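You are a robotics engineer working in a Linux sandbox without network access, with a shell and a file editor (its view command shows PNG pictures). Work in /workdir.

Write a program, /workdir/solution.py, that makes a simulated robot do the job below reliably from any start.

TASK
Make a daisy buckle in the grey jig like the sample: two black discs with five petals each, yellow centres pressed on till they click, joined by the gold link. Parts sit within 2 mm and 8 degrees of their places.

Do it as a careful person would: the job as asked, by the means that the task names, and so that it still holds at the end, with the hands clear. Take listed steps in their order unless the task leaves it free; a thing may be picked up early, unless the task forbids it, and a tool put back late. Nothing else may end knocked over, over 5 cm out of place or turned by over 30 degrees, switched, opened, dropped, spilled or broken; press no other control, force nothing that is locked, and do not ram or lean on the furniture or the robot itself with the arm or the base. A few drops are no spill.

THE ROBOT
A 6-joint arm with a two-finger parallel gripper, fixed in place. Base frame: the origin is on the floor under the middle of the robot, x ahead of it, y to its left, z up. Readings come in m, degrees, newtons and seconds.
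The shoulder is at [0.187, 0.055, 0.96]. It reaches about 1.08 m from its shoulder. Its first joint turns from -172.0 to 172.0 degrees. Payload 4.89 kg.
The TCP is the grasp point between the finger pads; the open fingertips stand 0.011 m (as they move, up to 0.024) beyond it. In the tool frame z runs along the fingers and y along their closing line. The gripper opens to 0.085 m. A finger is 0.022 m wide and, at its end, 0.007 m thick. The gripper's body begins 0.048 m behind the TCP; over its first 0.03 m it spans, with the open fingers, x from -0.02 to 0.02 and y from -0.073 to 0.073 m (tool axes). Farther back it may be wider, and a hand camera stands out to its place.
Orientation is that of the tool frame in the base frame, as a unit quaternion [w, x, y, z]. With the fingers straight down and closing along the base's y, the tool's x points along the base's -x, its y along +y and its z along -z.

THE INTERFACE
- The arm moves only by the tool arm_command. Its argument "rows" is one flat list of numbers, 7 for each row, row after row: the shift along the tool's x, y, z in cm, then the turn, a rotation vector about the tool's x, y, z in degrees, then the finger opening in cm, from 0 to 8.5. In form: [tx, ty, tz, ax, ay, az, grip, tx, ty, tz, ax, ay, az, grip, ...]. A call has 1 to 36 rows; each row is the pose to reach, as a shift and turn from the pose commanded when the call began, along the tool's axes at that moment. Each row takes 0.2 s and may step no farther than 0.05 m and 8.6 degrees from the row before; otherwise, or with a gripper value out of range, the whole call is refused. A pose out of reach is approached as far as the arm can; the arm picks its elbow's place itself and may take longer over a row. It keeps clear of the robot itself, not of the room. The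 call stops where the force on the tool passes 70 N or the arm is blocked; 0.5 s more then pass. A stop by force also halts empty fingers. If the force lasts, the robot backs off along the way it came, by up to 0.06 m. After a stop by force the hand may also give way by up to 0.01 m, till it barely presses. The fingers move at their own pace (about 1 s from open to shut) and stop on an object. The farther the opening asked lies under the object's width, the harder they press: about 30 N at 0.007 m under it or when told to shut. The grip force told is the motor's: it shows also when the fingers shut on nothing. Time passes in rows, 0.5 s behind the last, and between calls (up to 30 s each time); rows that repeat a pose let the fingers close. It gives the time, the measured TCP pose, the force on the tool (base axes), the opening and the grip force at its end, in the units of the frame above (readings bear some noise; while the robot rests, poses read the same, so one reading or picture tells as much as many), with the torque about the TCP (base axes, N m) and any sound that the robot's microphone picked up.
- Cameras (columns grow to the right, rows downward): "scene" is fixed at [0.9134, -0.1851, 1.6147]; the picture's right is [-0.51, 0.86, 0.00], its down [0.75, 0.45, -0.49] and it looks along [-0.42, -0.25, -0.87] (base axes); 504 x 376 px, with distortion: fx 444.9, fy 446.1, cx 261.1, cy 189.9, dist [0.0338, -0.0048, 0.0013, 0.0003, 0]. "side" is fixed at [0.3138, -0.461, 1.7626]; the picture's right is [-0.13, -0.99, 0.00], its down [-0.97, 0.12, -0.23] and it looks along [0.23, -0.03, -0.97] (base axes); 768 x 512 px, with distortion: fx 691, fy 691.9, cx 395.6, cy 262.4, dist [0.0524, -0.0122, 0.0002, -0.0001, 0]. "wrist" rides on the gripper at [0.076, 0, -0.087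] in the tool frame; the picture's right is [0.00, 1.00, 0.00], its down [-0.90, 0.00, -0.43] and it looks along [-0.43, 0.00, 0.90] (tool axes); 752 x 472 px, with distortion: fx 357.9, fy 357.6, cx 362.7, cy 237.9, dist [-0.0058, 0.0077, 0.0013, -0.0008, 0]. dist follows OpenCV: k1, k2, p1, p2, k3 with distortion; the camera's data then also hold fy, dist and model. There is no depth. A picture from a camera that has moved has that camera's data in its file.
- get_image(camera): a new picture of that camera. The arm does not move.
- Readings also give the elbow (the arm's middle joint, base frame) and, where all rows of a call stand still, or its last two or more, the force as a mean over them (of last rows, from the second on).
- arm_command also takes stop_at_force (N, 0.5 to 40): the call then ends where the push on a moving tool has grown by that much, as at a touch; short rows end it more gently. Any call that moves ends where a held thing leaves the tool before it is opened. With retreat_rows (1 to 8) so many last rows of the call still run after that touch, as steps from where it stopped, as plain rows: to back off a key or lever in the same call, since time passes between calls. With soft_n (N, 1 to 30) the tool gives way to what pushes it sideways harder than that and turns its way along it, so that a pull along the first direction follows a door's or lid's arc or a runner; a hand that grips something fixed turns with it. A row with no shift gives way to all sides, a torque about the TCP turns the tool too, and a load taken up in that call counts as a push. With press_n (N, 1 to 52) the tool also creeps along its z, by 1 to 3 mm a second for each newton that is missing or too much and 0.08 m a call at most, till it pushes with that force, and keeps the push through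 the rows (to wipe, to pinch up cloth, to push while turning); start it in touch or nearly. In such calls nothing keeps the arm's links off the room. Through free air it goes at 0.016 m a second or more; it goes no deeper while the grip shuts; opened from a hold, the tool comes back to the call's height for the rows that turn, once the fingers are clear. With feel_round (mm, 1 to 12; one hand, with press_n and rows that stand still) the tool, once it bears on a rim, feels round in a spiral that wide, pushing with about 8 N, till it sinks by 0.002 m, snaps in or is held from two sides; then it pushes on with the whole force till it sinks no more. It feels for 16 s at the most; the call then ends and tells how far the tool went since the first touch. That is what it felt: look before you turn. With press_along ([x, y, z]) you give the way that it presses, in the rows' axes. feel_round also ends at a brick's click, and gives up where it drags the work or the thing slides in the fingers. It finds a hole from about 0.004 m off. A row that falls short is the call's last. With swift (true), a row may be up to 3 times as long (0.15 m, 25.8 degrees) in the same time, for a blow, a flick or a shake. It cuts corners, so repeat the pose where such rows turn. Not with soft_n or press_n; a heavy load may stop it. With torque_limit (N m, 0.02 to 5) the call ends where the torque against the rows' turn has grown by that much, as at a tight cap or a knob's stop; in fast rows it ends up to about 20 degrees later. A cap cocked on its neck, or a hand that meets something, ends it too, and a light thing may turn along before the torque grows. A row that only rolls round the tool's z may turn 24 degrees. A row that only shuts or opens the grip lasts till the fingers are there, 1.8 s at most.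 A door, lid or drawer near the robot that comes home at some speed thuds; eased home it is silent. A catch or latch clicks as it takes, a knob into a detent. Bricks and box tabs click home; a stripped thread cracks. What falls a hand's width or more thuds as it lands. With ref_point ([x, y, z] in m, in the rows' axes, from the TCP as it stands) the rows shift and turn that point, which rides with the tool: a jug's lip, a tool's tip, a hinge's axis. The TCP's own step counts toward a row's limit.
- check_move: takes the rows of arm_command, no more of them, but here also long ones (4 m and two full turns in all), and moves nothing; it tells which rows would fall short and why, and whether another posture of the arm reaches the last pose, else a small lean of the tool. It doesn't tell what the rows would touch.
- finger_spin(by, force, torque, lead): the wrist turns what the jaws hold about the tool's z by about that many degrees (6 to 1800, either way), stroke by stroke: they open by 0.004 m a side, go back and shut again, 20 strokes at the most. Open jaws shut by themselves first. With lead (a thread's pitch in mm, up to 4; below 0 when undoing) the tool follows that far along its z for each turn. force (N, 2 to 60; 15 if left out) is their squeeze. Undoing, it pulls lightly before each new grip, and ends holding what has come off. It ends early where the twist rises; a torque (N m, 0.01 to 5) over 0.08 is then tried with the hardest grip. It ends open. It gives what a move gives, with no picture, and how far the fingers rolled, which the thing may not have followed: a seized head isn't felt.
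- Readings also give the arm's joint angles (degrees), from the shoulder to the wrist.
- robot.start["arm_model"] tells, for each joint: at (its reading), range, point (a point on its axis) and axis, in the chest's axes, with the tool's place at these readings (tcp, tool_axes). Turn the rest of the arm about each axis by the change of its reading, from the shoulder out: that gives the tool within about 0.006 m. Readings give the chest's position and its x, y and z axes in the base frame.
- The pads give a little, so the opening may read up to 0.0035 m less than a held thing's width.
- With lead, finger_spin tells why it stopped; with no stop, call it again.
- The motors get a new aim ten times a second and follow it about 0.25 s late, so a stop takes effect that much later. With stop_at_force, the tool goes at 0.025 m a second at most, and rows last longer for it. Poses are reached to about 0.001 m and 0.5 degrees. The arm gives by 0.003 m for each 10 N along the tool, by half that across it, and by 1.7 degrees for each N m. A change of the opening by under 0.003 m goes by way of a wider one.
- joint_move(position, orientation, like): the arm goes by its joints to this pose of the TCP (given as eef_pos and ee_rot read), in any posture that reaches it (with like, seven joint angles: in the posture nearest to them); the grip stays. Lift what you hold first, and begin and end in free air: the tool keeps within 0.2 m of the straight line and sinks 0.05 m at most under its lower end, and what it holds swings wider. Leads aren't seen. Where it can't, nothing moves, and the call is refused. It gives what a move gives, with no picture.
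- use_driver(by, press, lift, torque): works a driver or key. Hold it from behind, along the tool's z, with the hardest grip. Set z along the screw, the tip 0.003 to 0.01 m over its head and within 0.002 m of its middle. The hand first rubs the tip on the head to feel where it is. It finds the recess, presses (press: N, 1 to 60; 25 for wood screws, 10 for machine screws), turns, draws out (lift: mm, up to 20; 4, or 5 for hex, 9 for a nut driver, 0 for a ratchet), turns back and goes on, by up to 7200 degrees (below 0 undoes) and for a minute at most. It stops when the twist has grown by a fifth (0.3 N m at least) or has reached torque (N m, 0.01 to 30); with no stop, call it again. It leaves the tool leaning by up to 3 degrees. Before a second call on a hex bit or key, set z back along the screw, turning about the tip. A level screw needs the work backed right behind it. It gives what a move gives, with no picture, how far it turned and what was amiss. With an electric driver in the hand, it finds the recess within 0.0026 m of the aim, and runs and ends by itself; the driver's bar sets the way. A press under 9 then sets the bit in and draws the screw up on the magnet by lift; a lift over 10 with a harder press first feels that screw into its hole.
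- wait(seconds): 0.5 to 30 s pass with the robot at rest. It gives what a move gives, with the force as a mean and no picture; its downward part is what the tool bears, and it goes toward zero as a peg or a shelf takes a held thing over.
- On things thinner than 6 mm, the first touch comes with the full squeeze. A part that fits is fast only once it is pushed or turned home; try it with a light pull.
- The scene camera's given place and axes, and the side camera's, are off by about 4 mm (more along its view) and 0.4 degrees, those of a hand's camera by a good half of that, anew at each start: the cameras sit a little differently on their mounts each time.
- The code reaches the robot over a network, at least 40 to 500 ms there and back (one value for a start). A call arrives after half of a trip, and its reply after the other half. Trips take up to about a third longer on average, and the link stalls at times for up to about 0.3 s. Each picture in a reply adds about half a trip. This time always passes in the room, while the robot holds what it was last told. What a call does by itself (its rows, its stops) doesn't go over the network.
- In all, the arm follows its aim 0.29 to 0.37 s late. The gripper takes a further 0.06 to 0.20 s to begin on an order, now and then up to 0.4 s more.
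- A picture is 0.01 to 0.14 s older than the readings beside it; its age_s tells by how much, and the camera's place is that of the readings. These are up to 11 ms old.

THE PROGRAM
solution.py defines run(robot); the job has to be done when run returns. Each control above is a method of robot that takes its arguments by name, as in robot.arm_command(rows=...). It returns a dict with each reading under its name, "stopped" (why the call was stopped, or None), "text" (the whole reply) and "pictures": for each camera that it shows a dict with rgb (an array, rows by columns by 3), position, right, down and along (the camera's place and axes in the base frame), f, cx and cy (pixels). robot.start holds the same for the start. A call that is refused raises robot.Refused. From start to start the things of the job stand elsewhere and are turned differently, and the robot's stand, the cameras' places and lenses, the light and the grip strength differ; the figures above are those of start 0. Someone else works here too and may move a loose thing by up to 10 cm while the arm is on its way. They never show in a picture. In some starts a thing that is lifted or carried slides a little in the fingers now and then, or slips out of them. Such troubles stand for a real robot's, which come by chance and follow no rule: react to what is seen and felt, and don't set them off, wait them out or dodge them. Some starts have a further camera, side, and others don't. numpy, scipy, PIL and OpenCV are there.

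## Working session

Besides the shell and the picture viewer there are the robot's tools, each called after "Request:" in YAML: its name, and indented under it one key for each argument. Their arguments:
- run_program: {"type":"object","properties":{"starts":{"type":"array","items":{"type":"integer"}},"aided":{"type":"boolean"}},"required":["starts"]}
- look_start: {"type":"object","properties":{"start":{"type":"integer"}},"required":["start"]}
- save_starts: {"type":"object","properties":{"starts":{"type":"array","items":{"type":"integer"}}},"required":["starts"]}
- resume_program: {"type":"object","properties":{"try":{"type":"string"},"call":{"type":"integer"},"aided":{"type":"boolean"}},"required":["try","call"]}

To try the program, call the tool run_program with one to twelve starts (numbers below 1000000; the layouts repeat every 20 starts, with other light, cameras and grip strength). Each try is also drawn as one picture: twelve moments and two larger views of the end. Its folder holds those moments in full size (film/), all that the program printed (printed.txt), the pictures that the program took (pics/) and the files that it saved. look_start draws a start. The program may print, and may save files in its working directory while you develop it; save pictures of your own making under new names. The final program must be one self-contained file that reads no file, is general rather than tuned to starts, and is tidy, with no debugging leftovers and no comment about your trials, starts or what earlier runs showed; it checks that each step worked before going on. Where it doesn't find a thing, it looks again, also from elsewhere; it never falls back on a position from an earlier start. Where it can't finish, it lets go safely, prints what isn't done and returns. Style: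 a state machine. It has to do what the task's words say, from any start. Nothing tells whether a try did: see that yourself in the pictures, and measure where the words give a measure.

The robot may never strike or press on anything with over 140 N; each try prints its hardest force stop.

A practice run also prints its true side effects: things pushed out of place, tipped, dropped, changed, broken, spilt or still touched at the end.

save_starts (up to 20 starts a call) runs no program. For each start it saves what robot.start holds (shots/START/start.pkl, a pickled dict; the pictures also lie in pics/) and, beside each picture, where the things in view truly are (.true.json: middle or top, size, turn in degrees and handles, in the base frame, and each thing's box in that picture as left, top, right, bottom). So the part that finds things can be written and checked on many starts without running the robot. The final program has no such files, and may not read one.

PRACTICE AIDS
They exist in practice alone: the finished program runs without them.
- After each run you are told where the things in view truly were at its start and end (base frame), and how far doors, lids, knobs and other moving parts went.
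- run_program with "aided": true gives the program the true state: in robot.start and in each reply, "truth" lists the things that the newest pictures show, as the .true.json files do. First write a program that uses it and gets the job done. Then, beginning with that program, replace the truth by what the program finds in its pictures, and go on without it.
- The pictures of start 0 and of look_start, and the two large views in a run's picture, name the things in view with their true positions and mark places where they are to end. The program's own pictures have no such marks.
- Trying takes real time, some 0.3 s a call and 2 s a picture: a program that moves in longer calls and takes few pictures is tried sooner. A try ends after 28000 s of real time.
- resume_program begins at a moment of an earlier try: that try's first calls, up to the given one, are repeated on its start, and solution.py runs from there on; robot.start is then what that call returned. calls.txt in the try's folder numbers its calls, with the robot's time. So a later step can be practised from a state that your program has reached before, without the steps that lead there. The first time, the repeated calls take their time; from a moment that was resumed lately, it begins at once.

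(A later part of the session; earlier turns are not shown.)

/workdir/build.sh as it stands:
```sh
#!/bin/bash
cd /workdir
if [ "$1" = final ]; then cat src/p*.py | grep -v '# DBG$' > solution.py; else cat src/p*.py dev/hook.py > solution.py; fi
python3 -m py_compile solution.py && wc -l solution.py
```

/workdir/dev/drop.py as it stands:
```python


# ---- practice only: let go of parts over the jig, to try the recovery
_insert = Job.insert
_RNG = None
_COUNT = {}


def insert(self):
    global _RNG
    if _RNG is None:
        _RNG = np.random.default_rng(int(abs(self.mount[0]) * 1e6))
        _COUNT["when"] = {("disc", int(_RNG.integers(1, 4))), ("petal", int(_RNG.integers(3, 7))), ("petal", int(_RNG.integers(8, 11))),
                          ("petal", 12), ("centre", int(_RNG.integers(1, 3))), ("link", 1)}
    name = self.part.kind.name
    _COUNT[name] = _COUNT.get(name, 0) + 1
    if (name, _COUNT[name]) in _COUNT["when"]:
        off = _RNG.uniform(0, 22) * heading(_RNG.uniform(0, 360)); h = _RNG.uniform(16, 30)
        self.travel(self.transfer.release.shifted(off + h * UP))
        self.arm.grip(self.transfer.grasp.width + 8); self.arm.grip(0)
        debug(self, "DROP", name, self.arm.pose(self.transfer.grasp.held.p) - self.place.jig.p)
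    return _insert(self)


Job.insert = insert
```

```bash
cd /workdir && cat src/p5_job*
```

```text
# ---------------------------------------------------------------- the job

SURVEYS = [(-90, -30, range(-270, 400, 110)),      # camera heading, line before the jig, stations along it
           (90, -10, range(-160, 520, 110)),
           (0, 20, range(-250, 500, 120)),
           (-60, -90, range(-250, 500, 120))]
# The offsets from its seat at which a part is tried, one after another.
FEELING = [Pose.level(0 * UP, 0)] + [
    Pose.level(radius * heading(first + angle), twist * sign)
    for radius, first, twist in ((0.8, 0, 0), (1.3, 45, 0), (0.5, 45, 2.5), (1.7, 0, 0), (0.3, 0, 4.5))
    for angle, sign in ((0, 1), (180, 1), (90, -1), (270, -1))]
AROUND = np.array([0, -45, 45, -90, 90, -135, 135, 180])
TRAVEL_HEIGHTS = (50, 70, 95, 130, 165)        # of the fingertips over the table
AIM_OFF = np.array([-0.4, 0.0, 0.0])           # the hand has to aim this much short of a seat as it is seen
SLANT_ERROR = 0.4       # a held part seems this much farther from the camera than it is
MOST_SETBACKS = 40
MOST_TRANSFERS = 80
MOST_SURVEYS = 12       # without a part being seated


class Job:
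    """The state machine. Each state is a method that does one step, checks it and returns the next state."""

    def __init__(self, robot):
        self.arm = Arm(robot)
        self.fixed_cameras = [name for name in robot.start["pictures"] if name != "wrist"]
        self.refused = robot.Refused
        self.mount = np.zeros(6)
        self.offsets = []
        self.place = self.planner = None
        self.rough_jig = None
        self.part = None          # the part in work
        self.transfer = None      # where it is going, while it is between the fingers
        self.touched = []         # the seats that have to be looked at again
        self.setbacks = self.transfers = self.surveys = 0

    def run(self):
        state = self.find_jig
        while state:
            debug(self, "STATE", state.__name__)  # DBG
            try:
                state = state()
            except (Setback, self.refused) as setback:
                print("Setback:", setback)
                self.setbacks += 1
                state = self.recover if self.setbacks <= MOST_SETBACKS else self.finish
                if self.setbacks > MOST_SETBACKS + 3:
                    return self.report()

    # ---- getting about

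    def above(self, pose, height):
        """The pose raised till the fingertips are that high over the table, and drawn in to within reach."""
        lowest = pose(fingertips(self.arm.width))[:, 2].min()
        if lowest > TABLE + height - 6:
            return pose
        raised = pose.shifted((TABLE + height - lowest) * UP)
        inward = unit(at_height(self.arm.kinematics.points[0] - pose.p, 0))
        nearer = (raised.shifted(step * inward) for step in (0, 4, 8, 16, 32, -16, -32, 64))
        return next((pose for pose in nearer if self.arm.reaches(pose)), raised)

    def is_clear(self, pose, height):
        """Whether the hand keeps that high over the table and off the clutter."""
        points = pose(hand_points(self.arm.width))
        if self.place is None:
            return points[:, 2].min() > TABLE + 80
        return points[:, 2].min() > TABLE + height and self.place.is_clear(points)

    def way_is_clear(self, start, end):
        ends = [self.arm.kinematics.solve(pose) for pose in (start, end)]
        if ends[0] is None or ends[1] is None:
            return False
        steps = 4 + int(np.abs(ends[1] - ends[0]).max() / 6 + spacing(start.p, end.p) / 20)
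        return all(self.is_clear(self.arm.kinematics.forward(joints)[0], 39) for joints in np.linspace(*ends, steps))

    def rise(self, height=TRAVEL_HEIGHTS[0]):
        """Lift the hand straight out of the work, and on to that height."""
        arm = self.arm
        goal = self.above(arm.aim, height)
        if not arm.reaches(goal):
            arm.shift(goal.p - arm.aim.p, 20.0)
            return
        if spacing(goal.p, arm.aim.p) > 1 and arm.reaches(arm.aim.shifted(20 * UP)):
            arm.move(arm.aim.shifted(20 * UP))
        if goal is not arm.aim:
            arm.move(goal)

    def travel(self, goal):
        """Go up, across and down, as low as the things on the table allow."""
        for height in TRAVEL_HEIGHTS if self.place else TRAVEL_HEIGHTS[-2:]:
            over_goal = self.above(goal, height)
            if self.way_is_clear(self.above(self.arm.aim, height), over_goal):
                break
        if height > 70 and self.place: debug(self, "travel at", height)  # DBG
        self.rise(height)
        if over_goal is not goal:
            self.arm.move(over_goal)
            if self.place and not self.is_clear(goal, 0):
                self.feel_way(goal)
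        self.arm.move(goal)

    def feel_way(self, goal):
        """Go straight to the pose, slowly enough to stop at a touch."""
        self.arm.shift(goal.p - self.arm.aim.p, 4.0, stop_at_force=5.0)
        if self.arm.stopped:
            raise Setback("the hand came down on something")

    def view(self):
        """A picture from the hand, set in the frame of the arm's readings."""
        picture = dict(self.arm.picture())
        self.offsets.append(np.array(picture["position"]) - self.arm.pose(CAMERA_AT) / 1000)
        picture["position"] = picture["position"] - np.median(self.offsets, axis=0)
        debug_view(self, picture)  # DBG
        return View(picture, self.mount, self.arm.width)

    def view_from(self, poses):
        """A picture from the first of these poses that the hand can take; else None."""
        for pose in poses:
            if self.is_clear(pose, 44) and self.arm.reaches(pose):
                self.travel(pose)
                return self.view()
        return None

    def look(self, point, yaws, leans, distance):
        """A picture with the point in its middle."""
        return self.view_from(
            Pose(point + 12 * heading(yaw) - R @ (CAMERA_AT + (distance + farther) * CAMERA_ALONG), R)
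            for farther, lean, yaw in product((0, 12, 45, 95), leans, yaws) for R in [hand_down(yaw, lean)])

    def look_down(self, point):
        """A picture from straight above the point, in which no side walls blur the outlines."""
        yaws = self.outward(point) + AROUND
        view = self.view_from(Pose(point + height * UP - R @ CAMERA_AT, R)
                              for height, lean, yaw in product((170, 182, 215, 260), (15, 25, 7), yaws)
                              for R in [hand_down(yaw, lean)])
        return view or self.look_aslant(point)

    def look_aslant(self, point):
        return self.look(point, self.outward(point) + AROUND, (5, -5, -15, -25), 170)

    def look_at_seat(self, seat):
        view = self.look_down(self.place.seat_pose(seat).p)
        if view is None:
            raise Setback("the hand cannot come to where it has to look")
        return view

    def outward(self, point):
        return bearing(point - self.arm.kinematics.points[0])

    def overview(self, middle, number):
        yaw, line, stations = SURVEYS[number % len(SURVEYS)]
        self.arm.grip(0)
        views = [self.look(middle + (line, y, 0), (yaw, 0.7 * yaw), (20, 10, 0, -10, -20), 300) for y in stations]
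        return [view for view in views if view]

    # ---- states

    def find_jig(self):
        """Find the jig roughly, with a fixed camera or else from above."""
        ahead = np.array([650.0, -350.0, TABLE])
        cameras = self.fixed_cameras + [None]
        camera = cameras[self.setbacks % len(cameras)]
        views = [View(self.arm.picture(camera))] if camera else self.overview(ahead, self.setbacks)
        self.rough_jig, clearness = Plan(ahead, (350, 450), 3.0).find_slab(views, JIG_HALF, JIG_TOP)
        debug(self, "rough", self.rough_jig and self.rough_jig.p, clearness)  # DBG
        if clearness < 0.25:
            raise Setback("the jig does not show")
        return self.measure_jig

    def measure_jig(self):
        """Measure the jig from many sides, which also tells how the camera sits on the hand."""
        survey = self.overview(self.rough_jig.p, 0)
        jig, _ = Plan(self.rough_jig.p, (260, 450), 3.0).find_slab(survey, JIG_HALF, JIG_TOP)
        if jig is None:
            raise Setback("the jig is not where it seemed to be")
        self.arm.grip(85)
        out = self.outward(jig.p)
        close = [self.look(jig.p + JIG_TOP * UP, (yaw,), (lean, lean - 8, lean - 16), distance) for yaw, lean, distance in
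                 ((out - 130, 10, 230), (-90, 25, 200), (-90, 0, 190), (out, -25, 190), (0, 0, 190), (70, 10, 190))]
        views = survey + [view for view in close if view]
        found = fit(JIG_EDGES, jig, views, reaches=(12, 9, 6, 4), mount=np.zeros(6))
        found = fit(JIG_EDGES, found.pose, views, reaches=(3, 2, 1.5), mount=found.mount)
        debug(self, "jig", found.pose.p, found.pose.yaw, found.score, found.mount, len(views))  # DBG
        if found.score < 0.55:
            raise Setback("the jig's edges do not match")
        self.mount = found.mount
        self.place = Workplace(found.pose)
        self.planner = Planner(self.arm, self.place)
        self.take_stock(survey, views[len(survey):])
        return self.choose

    def take_stock(self, views, further=()):
        place = self.place
        place.find_tile(views)
        for view in (*views, *further):
            place.carve(view)
        place.loose = place.search(views, Plan(place.jig.p + (-15, 65, 0), (205, 470), 1.5), 8)
        place.map_clutter()
        debug_parts(self)  # DBG

    def survey(self):
        """Look over the table again, each time from elsewhere."""
        self.surveys += 1
        self.take_stock(self.overview(self.place.jig.p, self.surveys))
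        self.touched = self.place.discs
        return self.check_jig

    def choose(self):
        """Decide what to do next: clear the jig of strays, press a centre home or fetch the next part."""
        place = self.place
        strays = [part for part in place.loose if place.on_jig(part.pose.p)]
        seat = next((seat for seat in place.seats if not seat.filled or seat.kind is CENTRE and not seat.clicked), None)
        if not (seat or strays):
            return self.finish
        if not strays and seat.filled:
            return self.press
        parts = strays or [part for part in place.loose if part.kind.tint == seat.kind.tint
                           and (part.kind is seat.kind or not part.sure)
                           and (self.surveys or part.score > 0.6 or not place.among_supplies(part.pose.p))]
        if not parts:
            return self.survey if self.surveys < MOST_SURVEYS else self.finish
        self.part = max(parts, key=lambda part: part.score - 0.3 * place.among_supplies(part.pose.p))
        return self.inspect

    def recognise(self, view):
        """The part in work as the picture shows it; None if it does not."""
        if view is None:
            return None
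        place, point, tint = self.place, self.part.pose.p, self.part.kind.tint
        view = place.without_seated(view, tint)
        part = identify(view, tint, point, place.floor)
        debug_part(self, f"inspect {place.shows(view, part)}", part, view)  # DBG
        least = 0.65 if place.among_supplies(point) else 0.15 if place.on_buckle(part.pose.p) else 0.45
        return part if part.score > least and place.shows(view, part) else None

    def inspect(self):
        """Look at the part from close above, and from its sides too if it lies on one."""
        place, point, tint = self.place, self.part.pose.p, self.part.kind.tint
        place.loose = [part for part in place.loose if part is not self.part]
        self.arm.grip(68 if tint == BLACK else 22)
        view = self.look_down(point)
        part = self.recognise(view)
        if part is None and tint == YELLOW:      # gold may mirror a lamp
            view = self.look_aslant(point)
            part = self.recognise(view)
        if part is None:
            return self.choose
        level = self.part.level or place.lies_level(part)
        if part.lie == "side" and level:
            sides = [self.look(part.pose.p, part.pose.yaw + 90 + turned + np.array([0, 25, -25]), (-14, -6, -22), 160)
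                     for turned in side_turns(part.kind)]
            part = find_top(part, view, [side for side in sides if side])
            for other in sides: other and debug_part(self, "again", part, other)  # DBG
        part.sure, part.level = True, level
        place.loose = [other for other in place.loose if not same_thing(part, other)] + [part]
        place.map_clutter()
        self.part = part
        return self.pick if self.open_seats(part.kind) or place.on_jig(part.pose.p) else self.choose

    def open_seats(self, kind):
        """The empty seats for this kind, if it is its turn. The farther pocket is filled first."""
        empty = [seat for seat in self.place.seats if not seat.filled]
        return [seat for seat in empty[:1 if kind is DISC else None] if seat.kind is kind is empty[0].kind]

    def pick(self):
        """Take hold of the part, if it is still there, and lift it."""
        arm, part = self.arm, self.part
        self.transfers += 1
        if self.transfers > MOST_TRANSFERS:
            return self.finish
        self.place.loose = [other for other in self.place.loose if other is not part]
        transfer = self.planner.plan(part, self.open_seats(part.kind))
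        grasp = transfer.grasp
        debug(self, "plan", "seat" if transfer.seat else "roll" if transfer.swings else "down", "lean", grasp.lean, "cost", grasp.cost, "w", grasp.width, grasp.opening, "yaw", bearing(-grasp.hand.R[:, 0]), "to", transfer.release.p, bearing(-transfer.release.R[:, 0]))  # DBG
        arm.grip(grasp.opening)
        self.travel(grasp.hand.shifted(25 * UP))
        view = self.place.without_seated(self.view(), part.kind.tint)
        still = fit(part.kind.shape, part.pose, [view], channels=part.kind.channels)
        debug_part(self, f"pre seen {still.seen:.2f} d {spacing(still.pose.p, part.pose.p):.2f} shows {self.place.shows(view, part)}", Part(part.kind, still.pose, part.lie, still.score), view)  # DBG
        if still.score < min(0.32, 0.5 * part.score) or spacing(still.pose.p, part.pose.p) > 3:
            raise Setback(f"the {part.kind.name} has gone from its place")
        if self.place.on_jig(part.pose.p):
            self.touched = self.place.discs
        self.feel_way(grasp.hand.shifted(2 * UP))
        arm.settle(grasp.hand)
        self.transfer = transfer
        arm.grip(grasp.shut)
        debug(self, "grip", arm.width, "want", grasp.width, "err", arm.pose.p - grasp.hand.p, arm.force)  # DBG
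        if not self.holding():
            self.give_up_grip(f"the fingers did not get hold of the {part.kind.name}")
        held = arm.pose.inverse() @ part.pose
        grasp.held = Pose(held.p * (1, 0, 1) + grasp.held.p * (0, 1, 0), held.R)
        if transfer.swings:
            return self.roll
        if not transfer.seat:
            arm.shift(8 * UP, 2.0, stop_at_force=10.0)
            if arm.stopped:
                self.give_up_grip(f"the {part.kind.name} does not come free")
        self.rise()
        self.check_grip()
        if transfer.seat and abs(arm.width - grasp.width) > 2.0:
            raise Setback(f"the {part.kind.name} sits askew in the fingers")
        return self.insert if transfer.seat else self.set_down

    def give_up_grip(self, reason):
        self.arm.grip(self.transfer.grasp.opening)
        self.transfer = None
        raise Setback(reason)

    def holding(self):
        return self.transfer is not None and self.arm.width > self.arm.opening + 2.5

    def check_grip(self):
        if not self.holding():
            raise Setback(f"the {self.part.kind.name} is not between the fingers")

    def measure_grip(self):
        """See where the part sits between the fingers, and allow for a small slide or twist."""
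        arm, kind, grasp = self.arm, self.part.kind, self.transfer.grasp
        expected = arm.pose @ grasp.held
        view = self.view()
        seen = fit(kind.shape, expected, [view], reaches=(6, 4, 2, 1.5), channels=kind.channels)
        twist = 0.0 if kind is CENTRE else wrap(seen.pose.yaw - expected.yaw)
        debug_part(self, f"hand seen {seen.seen:.2f} d {np.round((seen.pose.p - expected.p) @ arm.pose.R, 2)} yaw {twist:.1f} w {arm.width:.1f}", Part(kind, seen.pose, "upright", seen.score), view)  # DBG
        least = (0.7 if kind is PETAL else 0.4) - 0.08 * self.planner.failures
        if seen.score < least or spacing(seen.pose.p, expected.p) > 2.2 or abs(twist) > 8:
            raise Setback(f"the {kind.name} has slid in the fingers")
        if seen.score > (0.6 if kind is DISC else 0.75):
            along = unit(at_height(arm.pose.R[:, 0], 0))
            slide = (seen.pose.p - expected.p) @ along + SLANT_ERROR
            grasp.held = arm.pose.inverse() @ Pose(expected.p + 0.8 * slide * along, rot("z", 0.7 * twist) @ expected.R)

    def insert(self):
        """Carry the part to its seat and feel it into place."""
        arm, kind = self.arm, self.part.kind
        grasp, seat, goal = self.transfer.grasp, self.transfer.seat, self.transfer.target
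        self.travel(self.transfer.release.shifted(14 * UP))
        self.check_grip()
        self.measure_grip()
        start = kind.entry + 1.7
        self.touched = {DISC: [seat], LINK: [seat] + seat.on}.get(kind, seat.on)
        for offset in FEELING:
            arm.settle((goal @ offset @ grasp.held.inverse()).shifted(AIM_OFF + start * UP))
            at = arm.pose(grasp.held.p) - goal.p  # DBG
            arm.lower(start - kind.sunk + 2.3)
            self.check_grip()
            debug(self, "feel", kind.name, np.round((*offset.p[:2], offset.yaw), 1), "from", at @ goal.R, "to", (arm.pose(grasp.held.p) - goal.p) @ goal.R, arm.stopped and 1)  # DBG
            if arm.pose(grasp.held.p)[2] < goal.p[2] + kind.sunk:
                break
        else:
            raise Setback(f"the {kind.name} does not go into its place")
        arm.grip(grasp.width + (8 if kind is DISC else 4))
        seat.filled, seat.found, self.transfer = True, goal, None
        self.surveys = self.planner.failures = 0
        self.rise()
        return self.check_jig

    def let_go(self):
        """Lower the held part on to the table and open the fingers."""
        arm, grasp = self.arm, self.transfer.grasp
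        self.check_grip()
        arm.lower(HOVER + 2)
        debug(self, "down", arm.stopped and 1, arm.pose.p - self.transfer.release.p, arm.width)  # DBG
        self.part = Part(self.part.kind, Pose.level(at_height(arm.pose(grasp.held.p), TABLE + 5), 0), level=True)
        arm.grip(min(arm.width + 9, 85))
        self.transfer = None

    def set_down(self):
        """Put the held part on a free spot of the table, and have another look at it there."""
        self.travel(self.transfer.release.shifted(HOVER * UP))
        self.let_go()
        self.rise()
        self.place.loose.append(self.part)
        return self.check_jig if self.touched else self.inspect

    def roll(self):
        """Tip the held part over just above the table, and have another look at it."""
        arm, grasp, swings = self.arm, self.transfer.grasp, self.transfer.swings
        arm.shift((self.transfer.target.p[2] + HOVER - grasp.part.pose.p[2]) * UP)
        for R in swings:
            self.check_grip()
            arm.swing(R, grasp.held.p)
        self.let_go()
        arm.shift(30 * UP)
        arm.swing(swings[0], grasp.held.p)
        return self.inspect

    def press(self):
        """Press a centre home with the shut fingertips, till it clicks."""
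        arm, place = self.arm, self.place
        seat = next(seat for seat in place.seats if seat.kind is CENTRE and seat.filled and not seat.clicked)
        top = place.seat_pose(seat).p + 6.1 * UP
        hands = [Pose(top + finger_reach(0) * UP, hand_down(self.outward(top) + turned, lean))
                 for lean in (0, -5) for turned in (0, 45, -45)]
        hand = next((hand for hand in hands if self.planner.workable(hand)), hands[-1])
        arm.grip(0)
        for force in (15.0, 28.0):
            self.travel(hand.shifted(8 * UP))
            arm.snapped = False
            arm.lower(8 + 0.45 * force, force)
            high = arm.pose.p[2] - hand.p[2]
            debug(self, "press", high, arm.force, arm.stopped and 1, arm.snapped)  # DBG
            if arm.snapped:
                break
        self.rise()
        if high > 1.0:
            seat.filled = False
            raise Setback("a centre does not click home")
        seat.clicked, self.touched = True, seat.on
        return self.check_jig

    def sits(self, seat, view):
        """Whether the picture shows the seat's part sitting right; if so, notes where."""
        kind, pose = seat.kind, self.place.seat_pose(seat)
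        found = fit(SUNK_SHAPES.get(kind, kind.shape), seat.found if kind is DISC else pose, [view])
        turned = 0 if kind is CENTRE else abs(wrap(found.pose.yaw - pose.yaw))
        right = (found.score > (0.6 if kind is DISC else 0.4) and spacing(found.pose.p, pose.p) < 1.9 and turned < 8
                 and (kind is DISC or self.place.is_coloured(view, Part(kind, found.pose))))
        debug_seat(self, seat, found, pose, turned, view, right)  # DBG
        if right and found.seen > 0.9:
            seat.found = found.pose
        return right

    def check_jig(self):
        """See that the parts where the hand has worked sit right, and that nothing else lies on the jig."""
        place, views = self.place, []
        for site in self.touched:
            views.append(self.look_at_seat(site))
            for seat in place.seats:
                if seat.filled and (seat is site or seat.on == [site]) and not self.sits(seat, views[-1]):
                    laden = any(other.filled and seat in other.on for other in place.seats)
                    seat.filled = laden or self.sits(seat, self.look_at_seat(seat))
                    seat.clicked &= seat.filled
        near = place.search(views, Plan(place.jig.p, (100, 100), 1.5), 22)
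        strays = [part for part in near if place.on_jig(part.pose.p)]
        for part in strays: debug_part(self, "stray", part, views[0])  # DBG
        place.loose, self.touched = distinct(strays + place.loose), []
        return self.choose

    def recover(self):
        """After a setback: put down what is held, come clear and look again."""
        arm = self.arm
        if self.place is None:
            return self.find_jig
        self.planner.failures += 1
        arm.shift(12 * UP)
        self.rise()
        if self.transfer and not self.holding():
            arm.grip(0)      # a part that has twisted may still hang between the fingers
        if self.holding():
            self.transfer = self.planner.setting_down(self.transfer.grasp) or self.transfer
            return self.set_down
        self.transfer = None
        return self.survey

    def finish(self):
        """Let go of anything held and bring the hand clear of the work."""
        if self.holding():
            self.recover()()
        self.rise(170)
        self.arm.grip(85)
        return self.report

    def report(self):
        seats = self.place.seats if self.place else []
        missing = [seat.kind.name for seat in seats if not seat.filled or seat.kind is CENTRE and not seat.clicked]
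        if missing:
            print("Not done:", ", ".join(f"{missing.count(name)} x {name}" for name in dict.fromkeys(missing)))
        else:
            print("The buckle is assembled." if seats else "Not done: the jig was not found.")
        debug_end(self)  # DBG


def run(robot):
    Job(robot).run()
```

```bash
cd /workdir && ./build.sh && cat dev/drop.py >> solution.py && cp solution.py sol_022.py && cat src/p1_base.py src/p2_view.py
```

```text
1702 solution.py
"""Assemble the daisy buckle in the grey jig.

Lengths are millimetres and angles are degrees, in the robot's base frame.
The state machine is the class Job at the end of the file.
"""
from copy import copy
from dataclasses import dataclass, replace
from itertools import product

import cv2
import numpy as np
from scipy.spatial.transform import Rotation

# ---------------------------------------------------------------- geometry

TABLE = 750.0
UP = np.array([0.0, 0.0, 1.0])


def rot(axis, angle):
    return turn(np.eye(3)["xyz".index(axis)] * angle)


def turn(vector):
    """Rotation matrix of a rotation vector."""
    return cv2.Rodrigues(np.radians(np.asarray(vector, float)))[0]


def turn_between(a, b):
    """The rotation vector, in a's axes, that takes orientation a to orientation b."""
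    return Rotation.from_matrix(a.T @ b).as_rotvec(degrees=True)


def heading(angle):
    return np.array([np.cos(np.radians(angle)), np.sin(np.radians(angle)), 0.0])


def bearing(vector):
    return float(np.degrees(np.arctan2(vector[1], vector[0])))


def wrap(angle):
    return (angle + 180.0) % 360.0 - 180.0


def at_height(point, z):
    return np.array([point[0], point[1], z])


def spacing(a, b):
    """Horizontal distance."""
    return float(np.hypot(a[0] - b[0], a[1] - b[1]))


@dataclass
class Pose:
    p: np.ndarray
    R: np.ndarray

    @staticmethod
    def level(point, yaw):
        return Pose(np.array(point, float), rot("z", yaw))

    def __call__(self, points):
        return np.asarray(points, float) @ self.R.T + self.p

    def __matmul__(self, other):
        return Pose(self(other.p), self.R @ other.R)

    def inverse(self):
        return Pose(-self.R.T @ self.p, self.R.T)

    def shifted(self, shift):
        return Pose(self.p + shift, self.R)

    def swung(self, R, pivot, step):
        """The poses on the way to the orientation R, turning about a point of its own frame."""
        vector = turn_between(self.R, R)
        count = max(1, int(np.ceil(np.linalg.norm(vector) / step)))
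        turns = [turn(vector * k / count) for k in range(1, count + 1)]
        return [self @ Pose(pivot - part @ pivot, part) for part in turns]

    @property
    def yaw(self):
        return bearing(self.R[:, 0])


def hand_down(yaw, lean=0.0):
    """Tool orientation with the fingers down and the camera facing along yaw.

    A positive lean tips the wrist ahead along yaw and swings the camera up over the fingers."""
    return rot("z", yaw) @ np.diag([-1.0, 1.0, -1.0]) @ rot("y", lean)


# ---------------------------------------------------------------- the arm

CAMERA_AT = np.array([75.65, 0.0, -87.0])
CAMERA_ALONG = np.array([-0.43, 0.0, 0.9029])
PAD = 11.0           # half a finger's width


def finger_reach(opening):
    """How far the fingertips stand beyond the TCP."""
    return float(np.interp(opening, [0, 20, 30, 45, 58, 70, 85],
                           [24.0, 24.0, 23.6, 21.7, 19.6, 16.1, 10.9]))


def fingertips(opening):
    """Points on the ends of the fingers, in the tool's frame."""
    return np.array([(x, side * (opening / 2 + y), finger_reach(opening))
                     for x in np.linspace(-PAD, PAD, 5) for y in (0, 3.5, 7) for side in (-1, 1)])


def hand_points(opening):
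    """Points on the outside of the fingers, the gripper and the camera, in the tool's frame."""
    inner, tip = opening / 2, finger_reach(opening)
    levels = [(PAD, inner + 13, tip - 11), (PAD, inner + 19, tip - 34), (19, inner + 29, tip - 40),
              (19, min(inner + 43, 73), -36), (20, min(inner + 52, 73), -48), (20, 68, -75)]
    fingers = [(a * x, b * y, z) for x, y, z in levels for a in (-1, 1) for b in (-1, -0.7, 0.7, 1)]
    body = [48 * heading(angle) + z * UP for angle in range(0, 360, 45) for z in (-78, -130, -180)]
    camera = [CAMERA_AT + (x, y, z) for x, z in ((-20, 0), (20, 12), (25, -20)) for y in (-35, 0, 35)]
    return np.vstack([fingertips(opening), fingers, body, camera])


class Kinematics:
    """Tells which tool poses the arm can take in its present posture."""

    def __init__(self, start):
        model = start["arm_model"]
        chest = Pose(1000 * np.array(start["chest position"]), np.array(start["chest axes"]).T)
        self.used = [i for i, axis in enumerate(model["axis"]) if np.linalg.norm(axis) > 0.5]
        self.zero = np.array(model["at"])[self.used]
        self.limits = np.array(model["range"])[self.used]
        self.points = chest(1000 * np.array(model["point"])[self.used])
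        axes = np.array(model["axis"])[self.used] @ chest.R.T
        self.axes = axes / np.linalg.norm(axes, axis=1)[:, None]
        self.tool = chest @ Pose(1000 * np.array(model["tcp"]), np.array(model["tool_axes"]).T)

    def forward(self, joints):
        """The tool's pose, its Jacobian and the places of the joints."""
        link = Pose(np.zeros(3), np.eye(3))
        points, axes = [], []
        for point, axis, angle in zip(self.points, self.axes, joints - self.zero):
            points.append(link(point))
            axes.append(link.R @ axis)
            R = turn(axis * angle)
            link = link @ Pose(point - R @ point, R)
        tool = link @ self.tool
        axes = np.array(axes)
        return tool, np.vstack([np.cross(axes, tool.p - points).T, 300 * axes.T]), np.array(points)

    def solve(self, goal, margin=4.0):
        """Joint angles for the pose, or None where they would come within the margin of awkward ones."""
        joints = self.zero.copy()
        joints[0] += wrap(bearing(goal.p - self.points[0]) - bearing(self.tool.p - self.points[0]))
        for _ in range(40):
            tool, jacobian, places = self.forward(joints)
            error = np.r_[goal.p - tool.p, 300 * Rotation.from_matrix(goal.R @ tool.R.T).as_rotvec()]
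            if np.linalg.norm(error) < 0.1:
                joints[5] = wrap(joints[5])
                inside = np.all((joints > self.limits[:, 0] + margin) & (joints < self.limits[:, 1] - margin))
                bent = joints[2] > 8 + margin and abs(joints[4] - 90) < 79 - margin
                return joints if inside and bent and places[:5, 2].min() > TABLE + 77 + 2 * margin else None
            step = np.degrees(np.linalg.solve(jacobian.T @ jacobian + 10 * np.eye(6), jacobian.T @ error))
            joints = joints + step * min(1.0, 25 / np.abs(step).max())
        return None


class Arm:
    """The robot's controls, with the latest readings."""

    def __init__(self, robot):
        self.robot = robot
        self.kinematics = Kinematics(robot.start)
        self.snapped = False      # whether a click was heard since this was last cleared
        self.note(robot.start)
        self.aim = self.pose
        self.opening = min(self.width, 85.0)

    def note(self, reply):
        w, x, y, z = reply["ee_rot"]
        self.pose = Pose(1000 * np.array(reply["eef_pos"]), Rotation.from_quat([x, y, z, w]).as_matrix())
        self.width = 1000 * reply["gripper_width"]
        self.force = np.array(reply["force"])
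        self.stopped = reply["stopped"]
        self.snapped |= "snap" in str(reply.get("heard"))
        if reply.get("heard"): print("heard", reply["heard"])  # DBG

    def reaches(self, *poses):
        """Whether the arm can go through the poses without its wrist having to wind back."""
        joints = [self.kinematics.solve(pose) for pose in poses]
        return all(angles is not None for angles in joints) and np.all(abs(np.diff(joints, axis=0)) < 120)

    def move(self, goal):
        """Go to the pose by the joints, which is the arm's most exact way of moving."""
        joints = self.kinematics.solve(goal, margin=0.5)
        if joints is None:
            raise Setback("a pose is out of reach")
        like = np.zeros(7)
        like[self.kinematics.used] = joints
        x, y, z, w = Rotation.from_matrix(goal.R).as_quat().tolist()
        self.note(self.robot.joint_move(position=(goal.p / 1000).tolist(), orientation=[w, x, y, z],
                                        like=like.tolist()))
        self.aim = self.pose if self.stopped else goal
        if self.stopped:
            raise Setback("a move was stopped: " + self.stopped)

    def settle(self, goal, within=0.3):
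        """Go to the pose and correct what the readings show amiss at the fingertips."""
        tips = finger_reach(0) * UP
        self.move(goal)
        for _ in range(2):
            error = at_height(goal(tips) - self.pose(tips), 0)
            if np.linalg.norm(error) < within:
                break
            self.move(self.aim.shifted(error))

    def shift(self, shift, step=10.0, **options):
        """Move in a straight line by the shift."""
        count = int(np.clip(np.ceil(np.linalg.norm(shift) / step), 1, 36))
        local = self.aim.R.T @ shift / 10
        rows = [[*(local * k / count), 0, 0, 0, self.opening / 10] for k in range(1, count + 1)]
        self.note(self.robot.arm_command(rows=np.ravel(rows).tolist(), **options))
        self.aim = Pose(self.pose.p, self.aim.R) if self.stopped else self.aim.shifted(shift)

    def swing(self, R, pivot):
        """Turn to the orientation R about a point of the tool's frame."""
        way = self.aim.swung(R, pivot, 7.0)
        steps = [self.aim.inverse() @ pose for pose in way]
        rows = [[*step.p / 10, *turn_between(np.eye(3), step.R), self.opening / 10] for step in steps]
        self.note(self.robot.arm_command(rows=np.ravel(rows).tolist()))
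        self.aim = self.pose if self.stopped else way[-1]
        if self.stopped:
            raise Setback("a turn was stopped: " + self.stopped)

    def lower(self, depth, force=3.0):
        """Sink gently by the depth, or till something pushes back with that force."""
        self.shift(-depth * UP, 1.0, stop_at_force=force, soft_n=10)

    def grip(self, opening):
        if abs(opening - self.opening) > 0.9:
            self.opening = opening
            self.note(self.robot.arm_command(rows=[0, 0, 0, 0, 0, 0, opening / 10]))

    def picture(self, camera="wrist"):
        return self.robot.get_image(camera=camera)["pictures"][camera]


class Setback(Exception):
    """A step did not work; the job looks again and goes on from what it finds."""


# ---------------------------------------------------------------- pictures

class View:
    """A picture with its camera's model."""

    def __init__(self, picture, mount=None, opening=None):
        self.rgb = without_glare(np.array(picture["rgb"], np.float32))
        u, _, vt = np.linalg.svd(np.array([picture["right"], picture["down"], picture["along"]]).T)
        self.given = Pose(1000 * np.array(picture["position"]), u @ vt)
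        self.focal = np.array([picture["f"], picture.get("fy", picture["f"])])
        self.middle = np.array([picture["cx"], picture["cy"]])
        self.dist = np.array(picture.get("dist", np.zeros(5)), float)
        self.correct(np.zeros(6) if mount is None else mount)
        self.clear = np.zeros(self.rgb.shape[:2], np.uint8)
        self.clear[3:-3, 3:-3] = 1
        if opening is not None:
            self.hide_fingers(opening)

    def correct(self, mount):
        """Apply the camera's offset on its mount: a shift and a rotation vector."""
        self.camera = self.given @ Pose(np.array(mount[:3]), turn(mount[3:]))

    def hide_fingers(self, opening):
        down = np.cross(CAMERA_ALONG, [0, 1, 0])
        on_tool = Pose(CAMERA_AT, np.array([[0, 1, 0], down, CAMERA_ALONG]).T)
        tool = self.given @ on_tool.inverse()
        inner, tip = opening / 2, finger_reach(opening)
        pad = [(x, y, z) for x in (-11.3, 11.3) for y in (inner - 0.3, inner + 7.8) for z in (tip + 0.3, tip - 38)]
        link = [(x, y, z) for x in (-9, 9) for y, z in ((inner, tip - 9), (inner + 13, tip - 11),
                                                        (inner, tip - 40), (inner + 19, tip - 36))]
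        knuckle = [(x, y, z) for x in (-18, 18) for y, z in ((inner - 1, tip - 34), (inner + 29, tip - 40),
                                                             (inner - 1, -60), (inner + 50, -60))]
        palm = [(x, y, z) for x in (-20, 20) for y in (0, 30) for z in (-48, -65)]
        for block in (pad, link, knuckle, palm):
            for side in (-1, 1):
                cv2.fillConvexPoly(self.clear, self.outline(tool(np.array(block) * [1, side, 1])), 0)

    def painted(self, solids, colour):
        """A copy in which the solids, given by their corners, are painted over."""
        view = copy(self)
        view.rgb = self.rgb.copy()
        for corners in solids:
            cv2.fillConvexPoly(view.rgb, self.outline(corners), colour)
        return view

    def outline(self, corners):
        return cv2.convexHull(np.round(self.project(corners)).astype(np.int32))

    def project(self, points):
        q = (np.asarray(points, float) - self.camera.p) @ self.camera.R
        depth = np.maximum(q[..., 2], 1.0)
        x, y = np.clip(q[..., 0] / depth, -3, 3), np.clip(q[..., 1] / depth, -3, 3)
        k1, k2, p1, p2, k3 = self.dist
        r2 = x * x + y * y
        r2c = np.minimum(r2, 2.0)
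        gain = 1 + r2c * (k1 + r2c * (k2 + r2c * k3))
        return self.middle + self.focal * np.stack([x * gain + 2 * p1 * x * y + p2 * (r2 + 2 * x * x),
                                                    y * gain + 2 * p2 * x * y + p1 * (r2 + 2 * y * y)], -1)

    def locate(self, pixel, z):
        """The point at that height which shows at the pixel."""
        matrix = np.array([[self.focal[0], 0, self.middle[0]], [0, self.focal[1], self.middle[1]], [0, 0, 1]])
        x, y = cv2.undistortPoints(np.reshape(pixel, (1, 1, 2)).astype(float), matrix, self.dist)[0, 0]
        ray = self.camera.R @ [x, y, 1]
        return self.camera.p + ray * (z - self.camera.p[2]) / ray[2]

    def sample(self, pixels):
        """The colours at an array (rows, columns, 2) of pixel places."""
        colours = cv2.remap(self.rgb, pixels.astype(np.float32), None, cv2.INTER_CUBIC,
                            borderMode=cv2.BORDER_REPLICATE)
        return np.maximum(colours, 0) + 6

    def colours(self, points):
        return self.sample(self.project(points)[None])[0]

    def faces(self, point, normal):
        return unit(self.camera.p - point) @ normal > 0.45

    def sees(self, pixels):
        x, y = np.moveaxis(np.round(pixels).astype(int), -1, 0)
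        return self.clear[np.clip(y, 0, self.clear.shape[0] - 1), np.clip(x, 0, self.clear.shape[1] - 1)] > 0


def without_glare(rgb):
    """Give gold its colour back where a reflection has bleached it."""
    green, blue = rgb[..., 1], rgb[..., 2]
    blue *= 1 - 0.5 * np.clip((green - 225) / 20, 0, 1) * np.clip((0.92 - blue / (green + 1)) / 0.05, 0, 1)
    return rgb


def warmth(colours):
    """Log ratio of red to blue: grey lies about 0.5 under the wood's, yellow as much above it."""
    return np.log(colours[..., 0] / colours[..., 2])


# ---------------------------------------------------------------- edge models

class Drawing:
    """Level edges of a thing, as points with the direction in which the thing ends there."""

    def __init__(self, *curves):
        self.points = np.vstack([points for points, _ in curves])
        self.outward = np.vstack([outward for _, outward in curves])

    def edges(self, pose, view):
        pixels = view.project(pose(self.points))
        along = view.project(pose(self.points + 0.1 * np.cross(UP, self.outward))) - pixels
        return self.points, unit(along)[:, ::-1] * [-1, 1]


class Solid:
    """A convex thing, whose edges in a picture are its silhouette and the drawing on its top."""

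    def __init__(self, corners, drawing=None):
        self.corners, self.drawing = np.array(corners, float), drawing

    def silhouette(self, pose, view, count):
        pixels = view.project(pose(self.corners)).astype(np.float32)
        ring = cv2.convexHull(pixels, returnPoints=False)[:, 0]
        ring = np.r_[ring, ring[0]]
        sides = np.diff(pixels[ring], axis=0)
        ends = np.r_[0, np.cumsum(np.linalg.norm(sides, axis=1))]
        places = (np.arange(count) + 0.5) * ends[-1] / count
        points = np.stack([np.interp(places, ends, self.corners[ring, k]) for k in range(3)], 1)
        return points, unit(sides[np.searchsorted(ends, places) - 1])[:, ::-1] * [1, -1]

    def edges(self, pose, view, count=48):
        edges = [self.silhouette(pose, view, count)]
        if self.drawing and view.faces(pose.p, pose.R[:, 2]):
            edges.append(self.drawing.edges(pose, view))
        return [np.vstack(column) for column in zip(*edges)]

    def resting(self, point, R, floor):
        """The pose over the point in which the thing touches the floor."""
        return Pose(at_height(point, floor - (self.corners @ R[2]).min()), R)


def unit(vectors):
    return vectors / np.maximum(np.linalg.norm(vectors, axis=-1, keepdims=True), 1e-9)


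def arc(middle, radius, z, start=0.0, end=360.0, count=24):
    outward = np.array([heading(a) for a in start + (np.arange(count) + 0.5) * (end - start) / count])
    return at_height(middle, z) + radius * outward, outward


def lines(corners, z, pitch, closed=True):
    """Edges along a polygon whose corners run counter-clockwise."""
    corners = np.array([at_height(corner, z) for corner in corners])
    points, outward = [], []
    for a, b in zip(corners if closed else corners[:-1], np.roll(corners, -1, 0)):
        count = max(1, int(np.linalg.norm(b - a) / pitch))
        points += [a + (b - a) * (k + 0.5) / count for k in range(count)]
        outward += [unit(np.cross(b - a, UP))] * count
    return np.array(points), np.array(outward)


def rectangle(half_x, half_y):
    return [(half_x, half_y), (-half_x, half_y), (-half_x, -half_y), (half_x, -half_y)]


def find_edges(view, pixels, normals, reach, channels):
    """For each expected edge: how many pixels along its normal the edge lies, and its contrast."""
    steps = np.arange(-reach - 1.5, reach + 1.6, 0.5)
    across = pixels[:, None] + steps[:, None] * normals[:, None]
    along = normals[:, None, ::-1] * [1, -1]
    profile = sum(view.sample(across + k * along) for k in (-1, 0, 1))
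    slope = np.linalg.norm((profile[:, 4:] - profile[:, :-4]) * channels / profile.mean(1, keepdims=True), axis=2)
    steps = steps[3:-3]
    before, peak, after = slope[:, :-2], slope[:, 1:-1], slope[:, 2:]
    merit = np.where((peak >= before) & (peak >= after), peak, 0) / (1 + (steps / reach) ** 2)
    best = np.arange(len(pixels)), merit.argmax(1)
    before, peak, after = before[best], peak[best], after[best]
    offsets = steps[best[1]] + 0.25 * np.clip((after - before) / (2 * peak - before - after + 1e-6), -1, 1)
    return offsets, peak * (merit[best] > 0)


@dataclass
class Fit:
    pose: Pose
    score: float     # the share of the visible edges that the pictures bear out
    seen: float      # the share of the edges that was visible
    mount: np.ndarray = None


LEVEL = (20, 20, 0, 0, 0, 20)


def fit(model, pose, views, freedom=LEVEL, reaches=(4, 2, 1.5), channels=(1, 1, 1), mount=None):
    """Bring the model's edges onto those in the pictures.

    freedom tells how far the pose may shift along and turn about the base's axes,
    and channels how much red, green and blue count for an edge.
    With mount, the camera's offset on its mount is fitted too."""
    spread = np.array(freedom, float) if mount is None else np.r_[freedom, 3, 3, 3, 0.4, 0.4, 0.4]
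    free = np.flatnonzero(spread)
    start = pose

    def apply(values):
        change = np.zeros(12)
        change[free] = values
        if mount is not None:
            for view in views:
                view.correct(mount + change[6:])
        return Pose(start.p + change[:3], turn(change[3:6]) @ start.R), change[6:]

    def observe(reach):
        found = []
        for view in views:
            points, normals = model.edges(pose, view)
            pixels = view.project(pose(points))
            offsets, contrast = find_edges(view, pixels, normals, reach, channels)
            visible = view.sees(pixels + 2 * normals) & view.sees(pixels - 2 * normals)
            found.append((view, points, normals, ((pixels * normals).sum(1) + offsets), visible,
                          visible * np.minimum(contrast / 0.15, 1)))
        return found

    def misfit(values):
        trial, _ = apply(values)
        return np.concatenate([(view.project(trial(points)) * normals).sum(1) - place
                               for view, points, normals, place, _, _ in found])

    values = np.zeros(len(free))
    for reach in reaches:
        found = observe(reach)
        trust = np.concatenate([entry[5] for entry in found])
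        error = misfit(values)
        jacobian = np.array([(misfit(values + 0.01 * e) - error) / 0.01 for e in np.eye(len(free))]).T
        step = np.zeros(len(free))
        for scale in np.geomspace(reach, 0.4, 6):
            weighted = jacobian.T * trust / (1 + ((error + jacobian @ step) / scale) ** 2)
            step = -np.linalg.solve(weighted @ jacobian + np.diag(spread[free] ** -2.0),
                                    weighted @ error + values / spread[free] ** 2)
        values = values + step
        pose, change = apply(values)
    found = observe(2)
    trust, visible = (np.concatenate([entry[k] for entry in found]) for k in (5, 4))
    error = misfit(values)
    swell = np.clip(np.median(error[visible]), -0.5, 0.5) if visible.any() else 0
    score = (trust / (1 + ((error - swell) / 0.7) ** 2)).sum() / max(visible.sum(), 1)
    return Fit(pose, float(score), float(visible.mean()), None if mount is None else mount + change)
```

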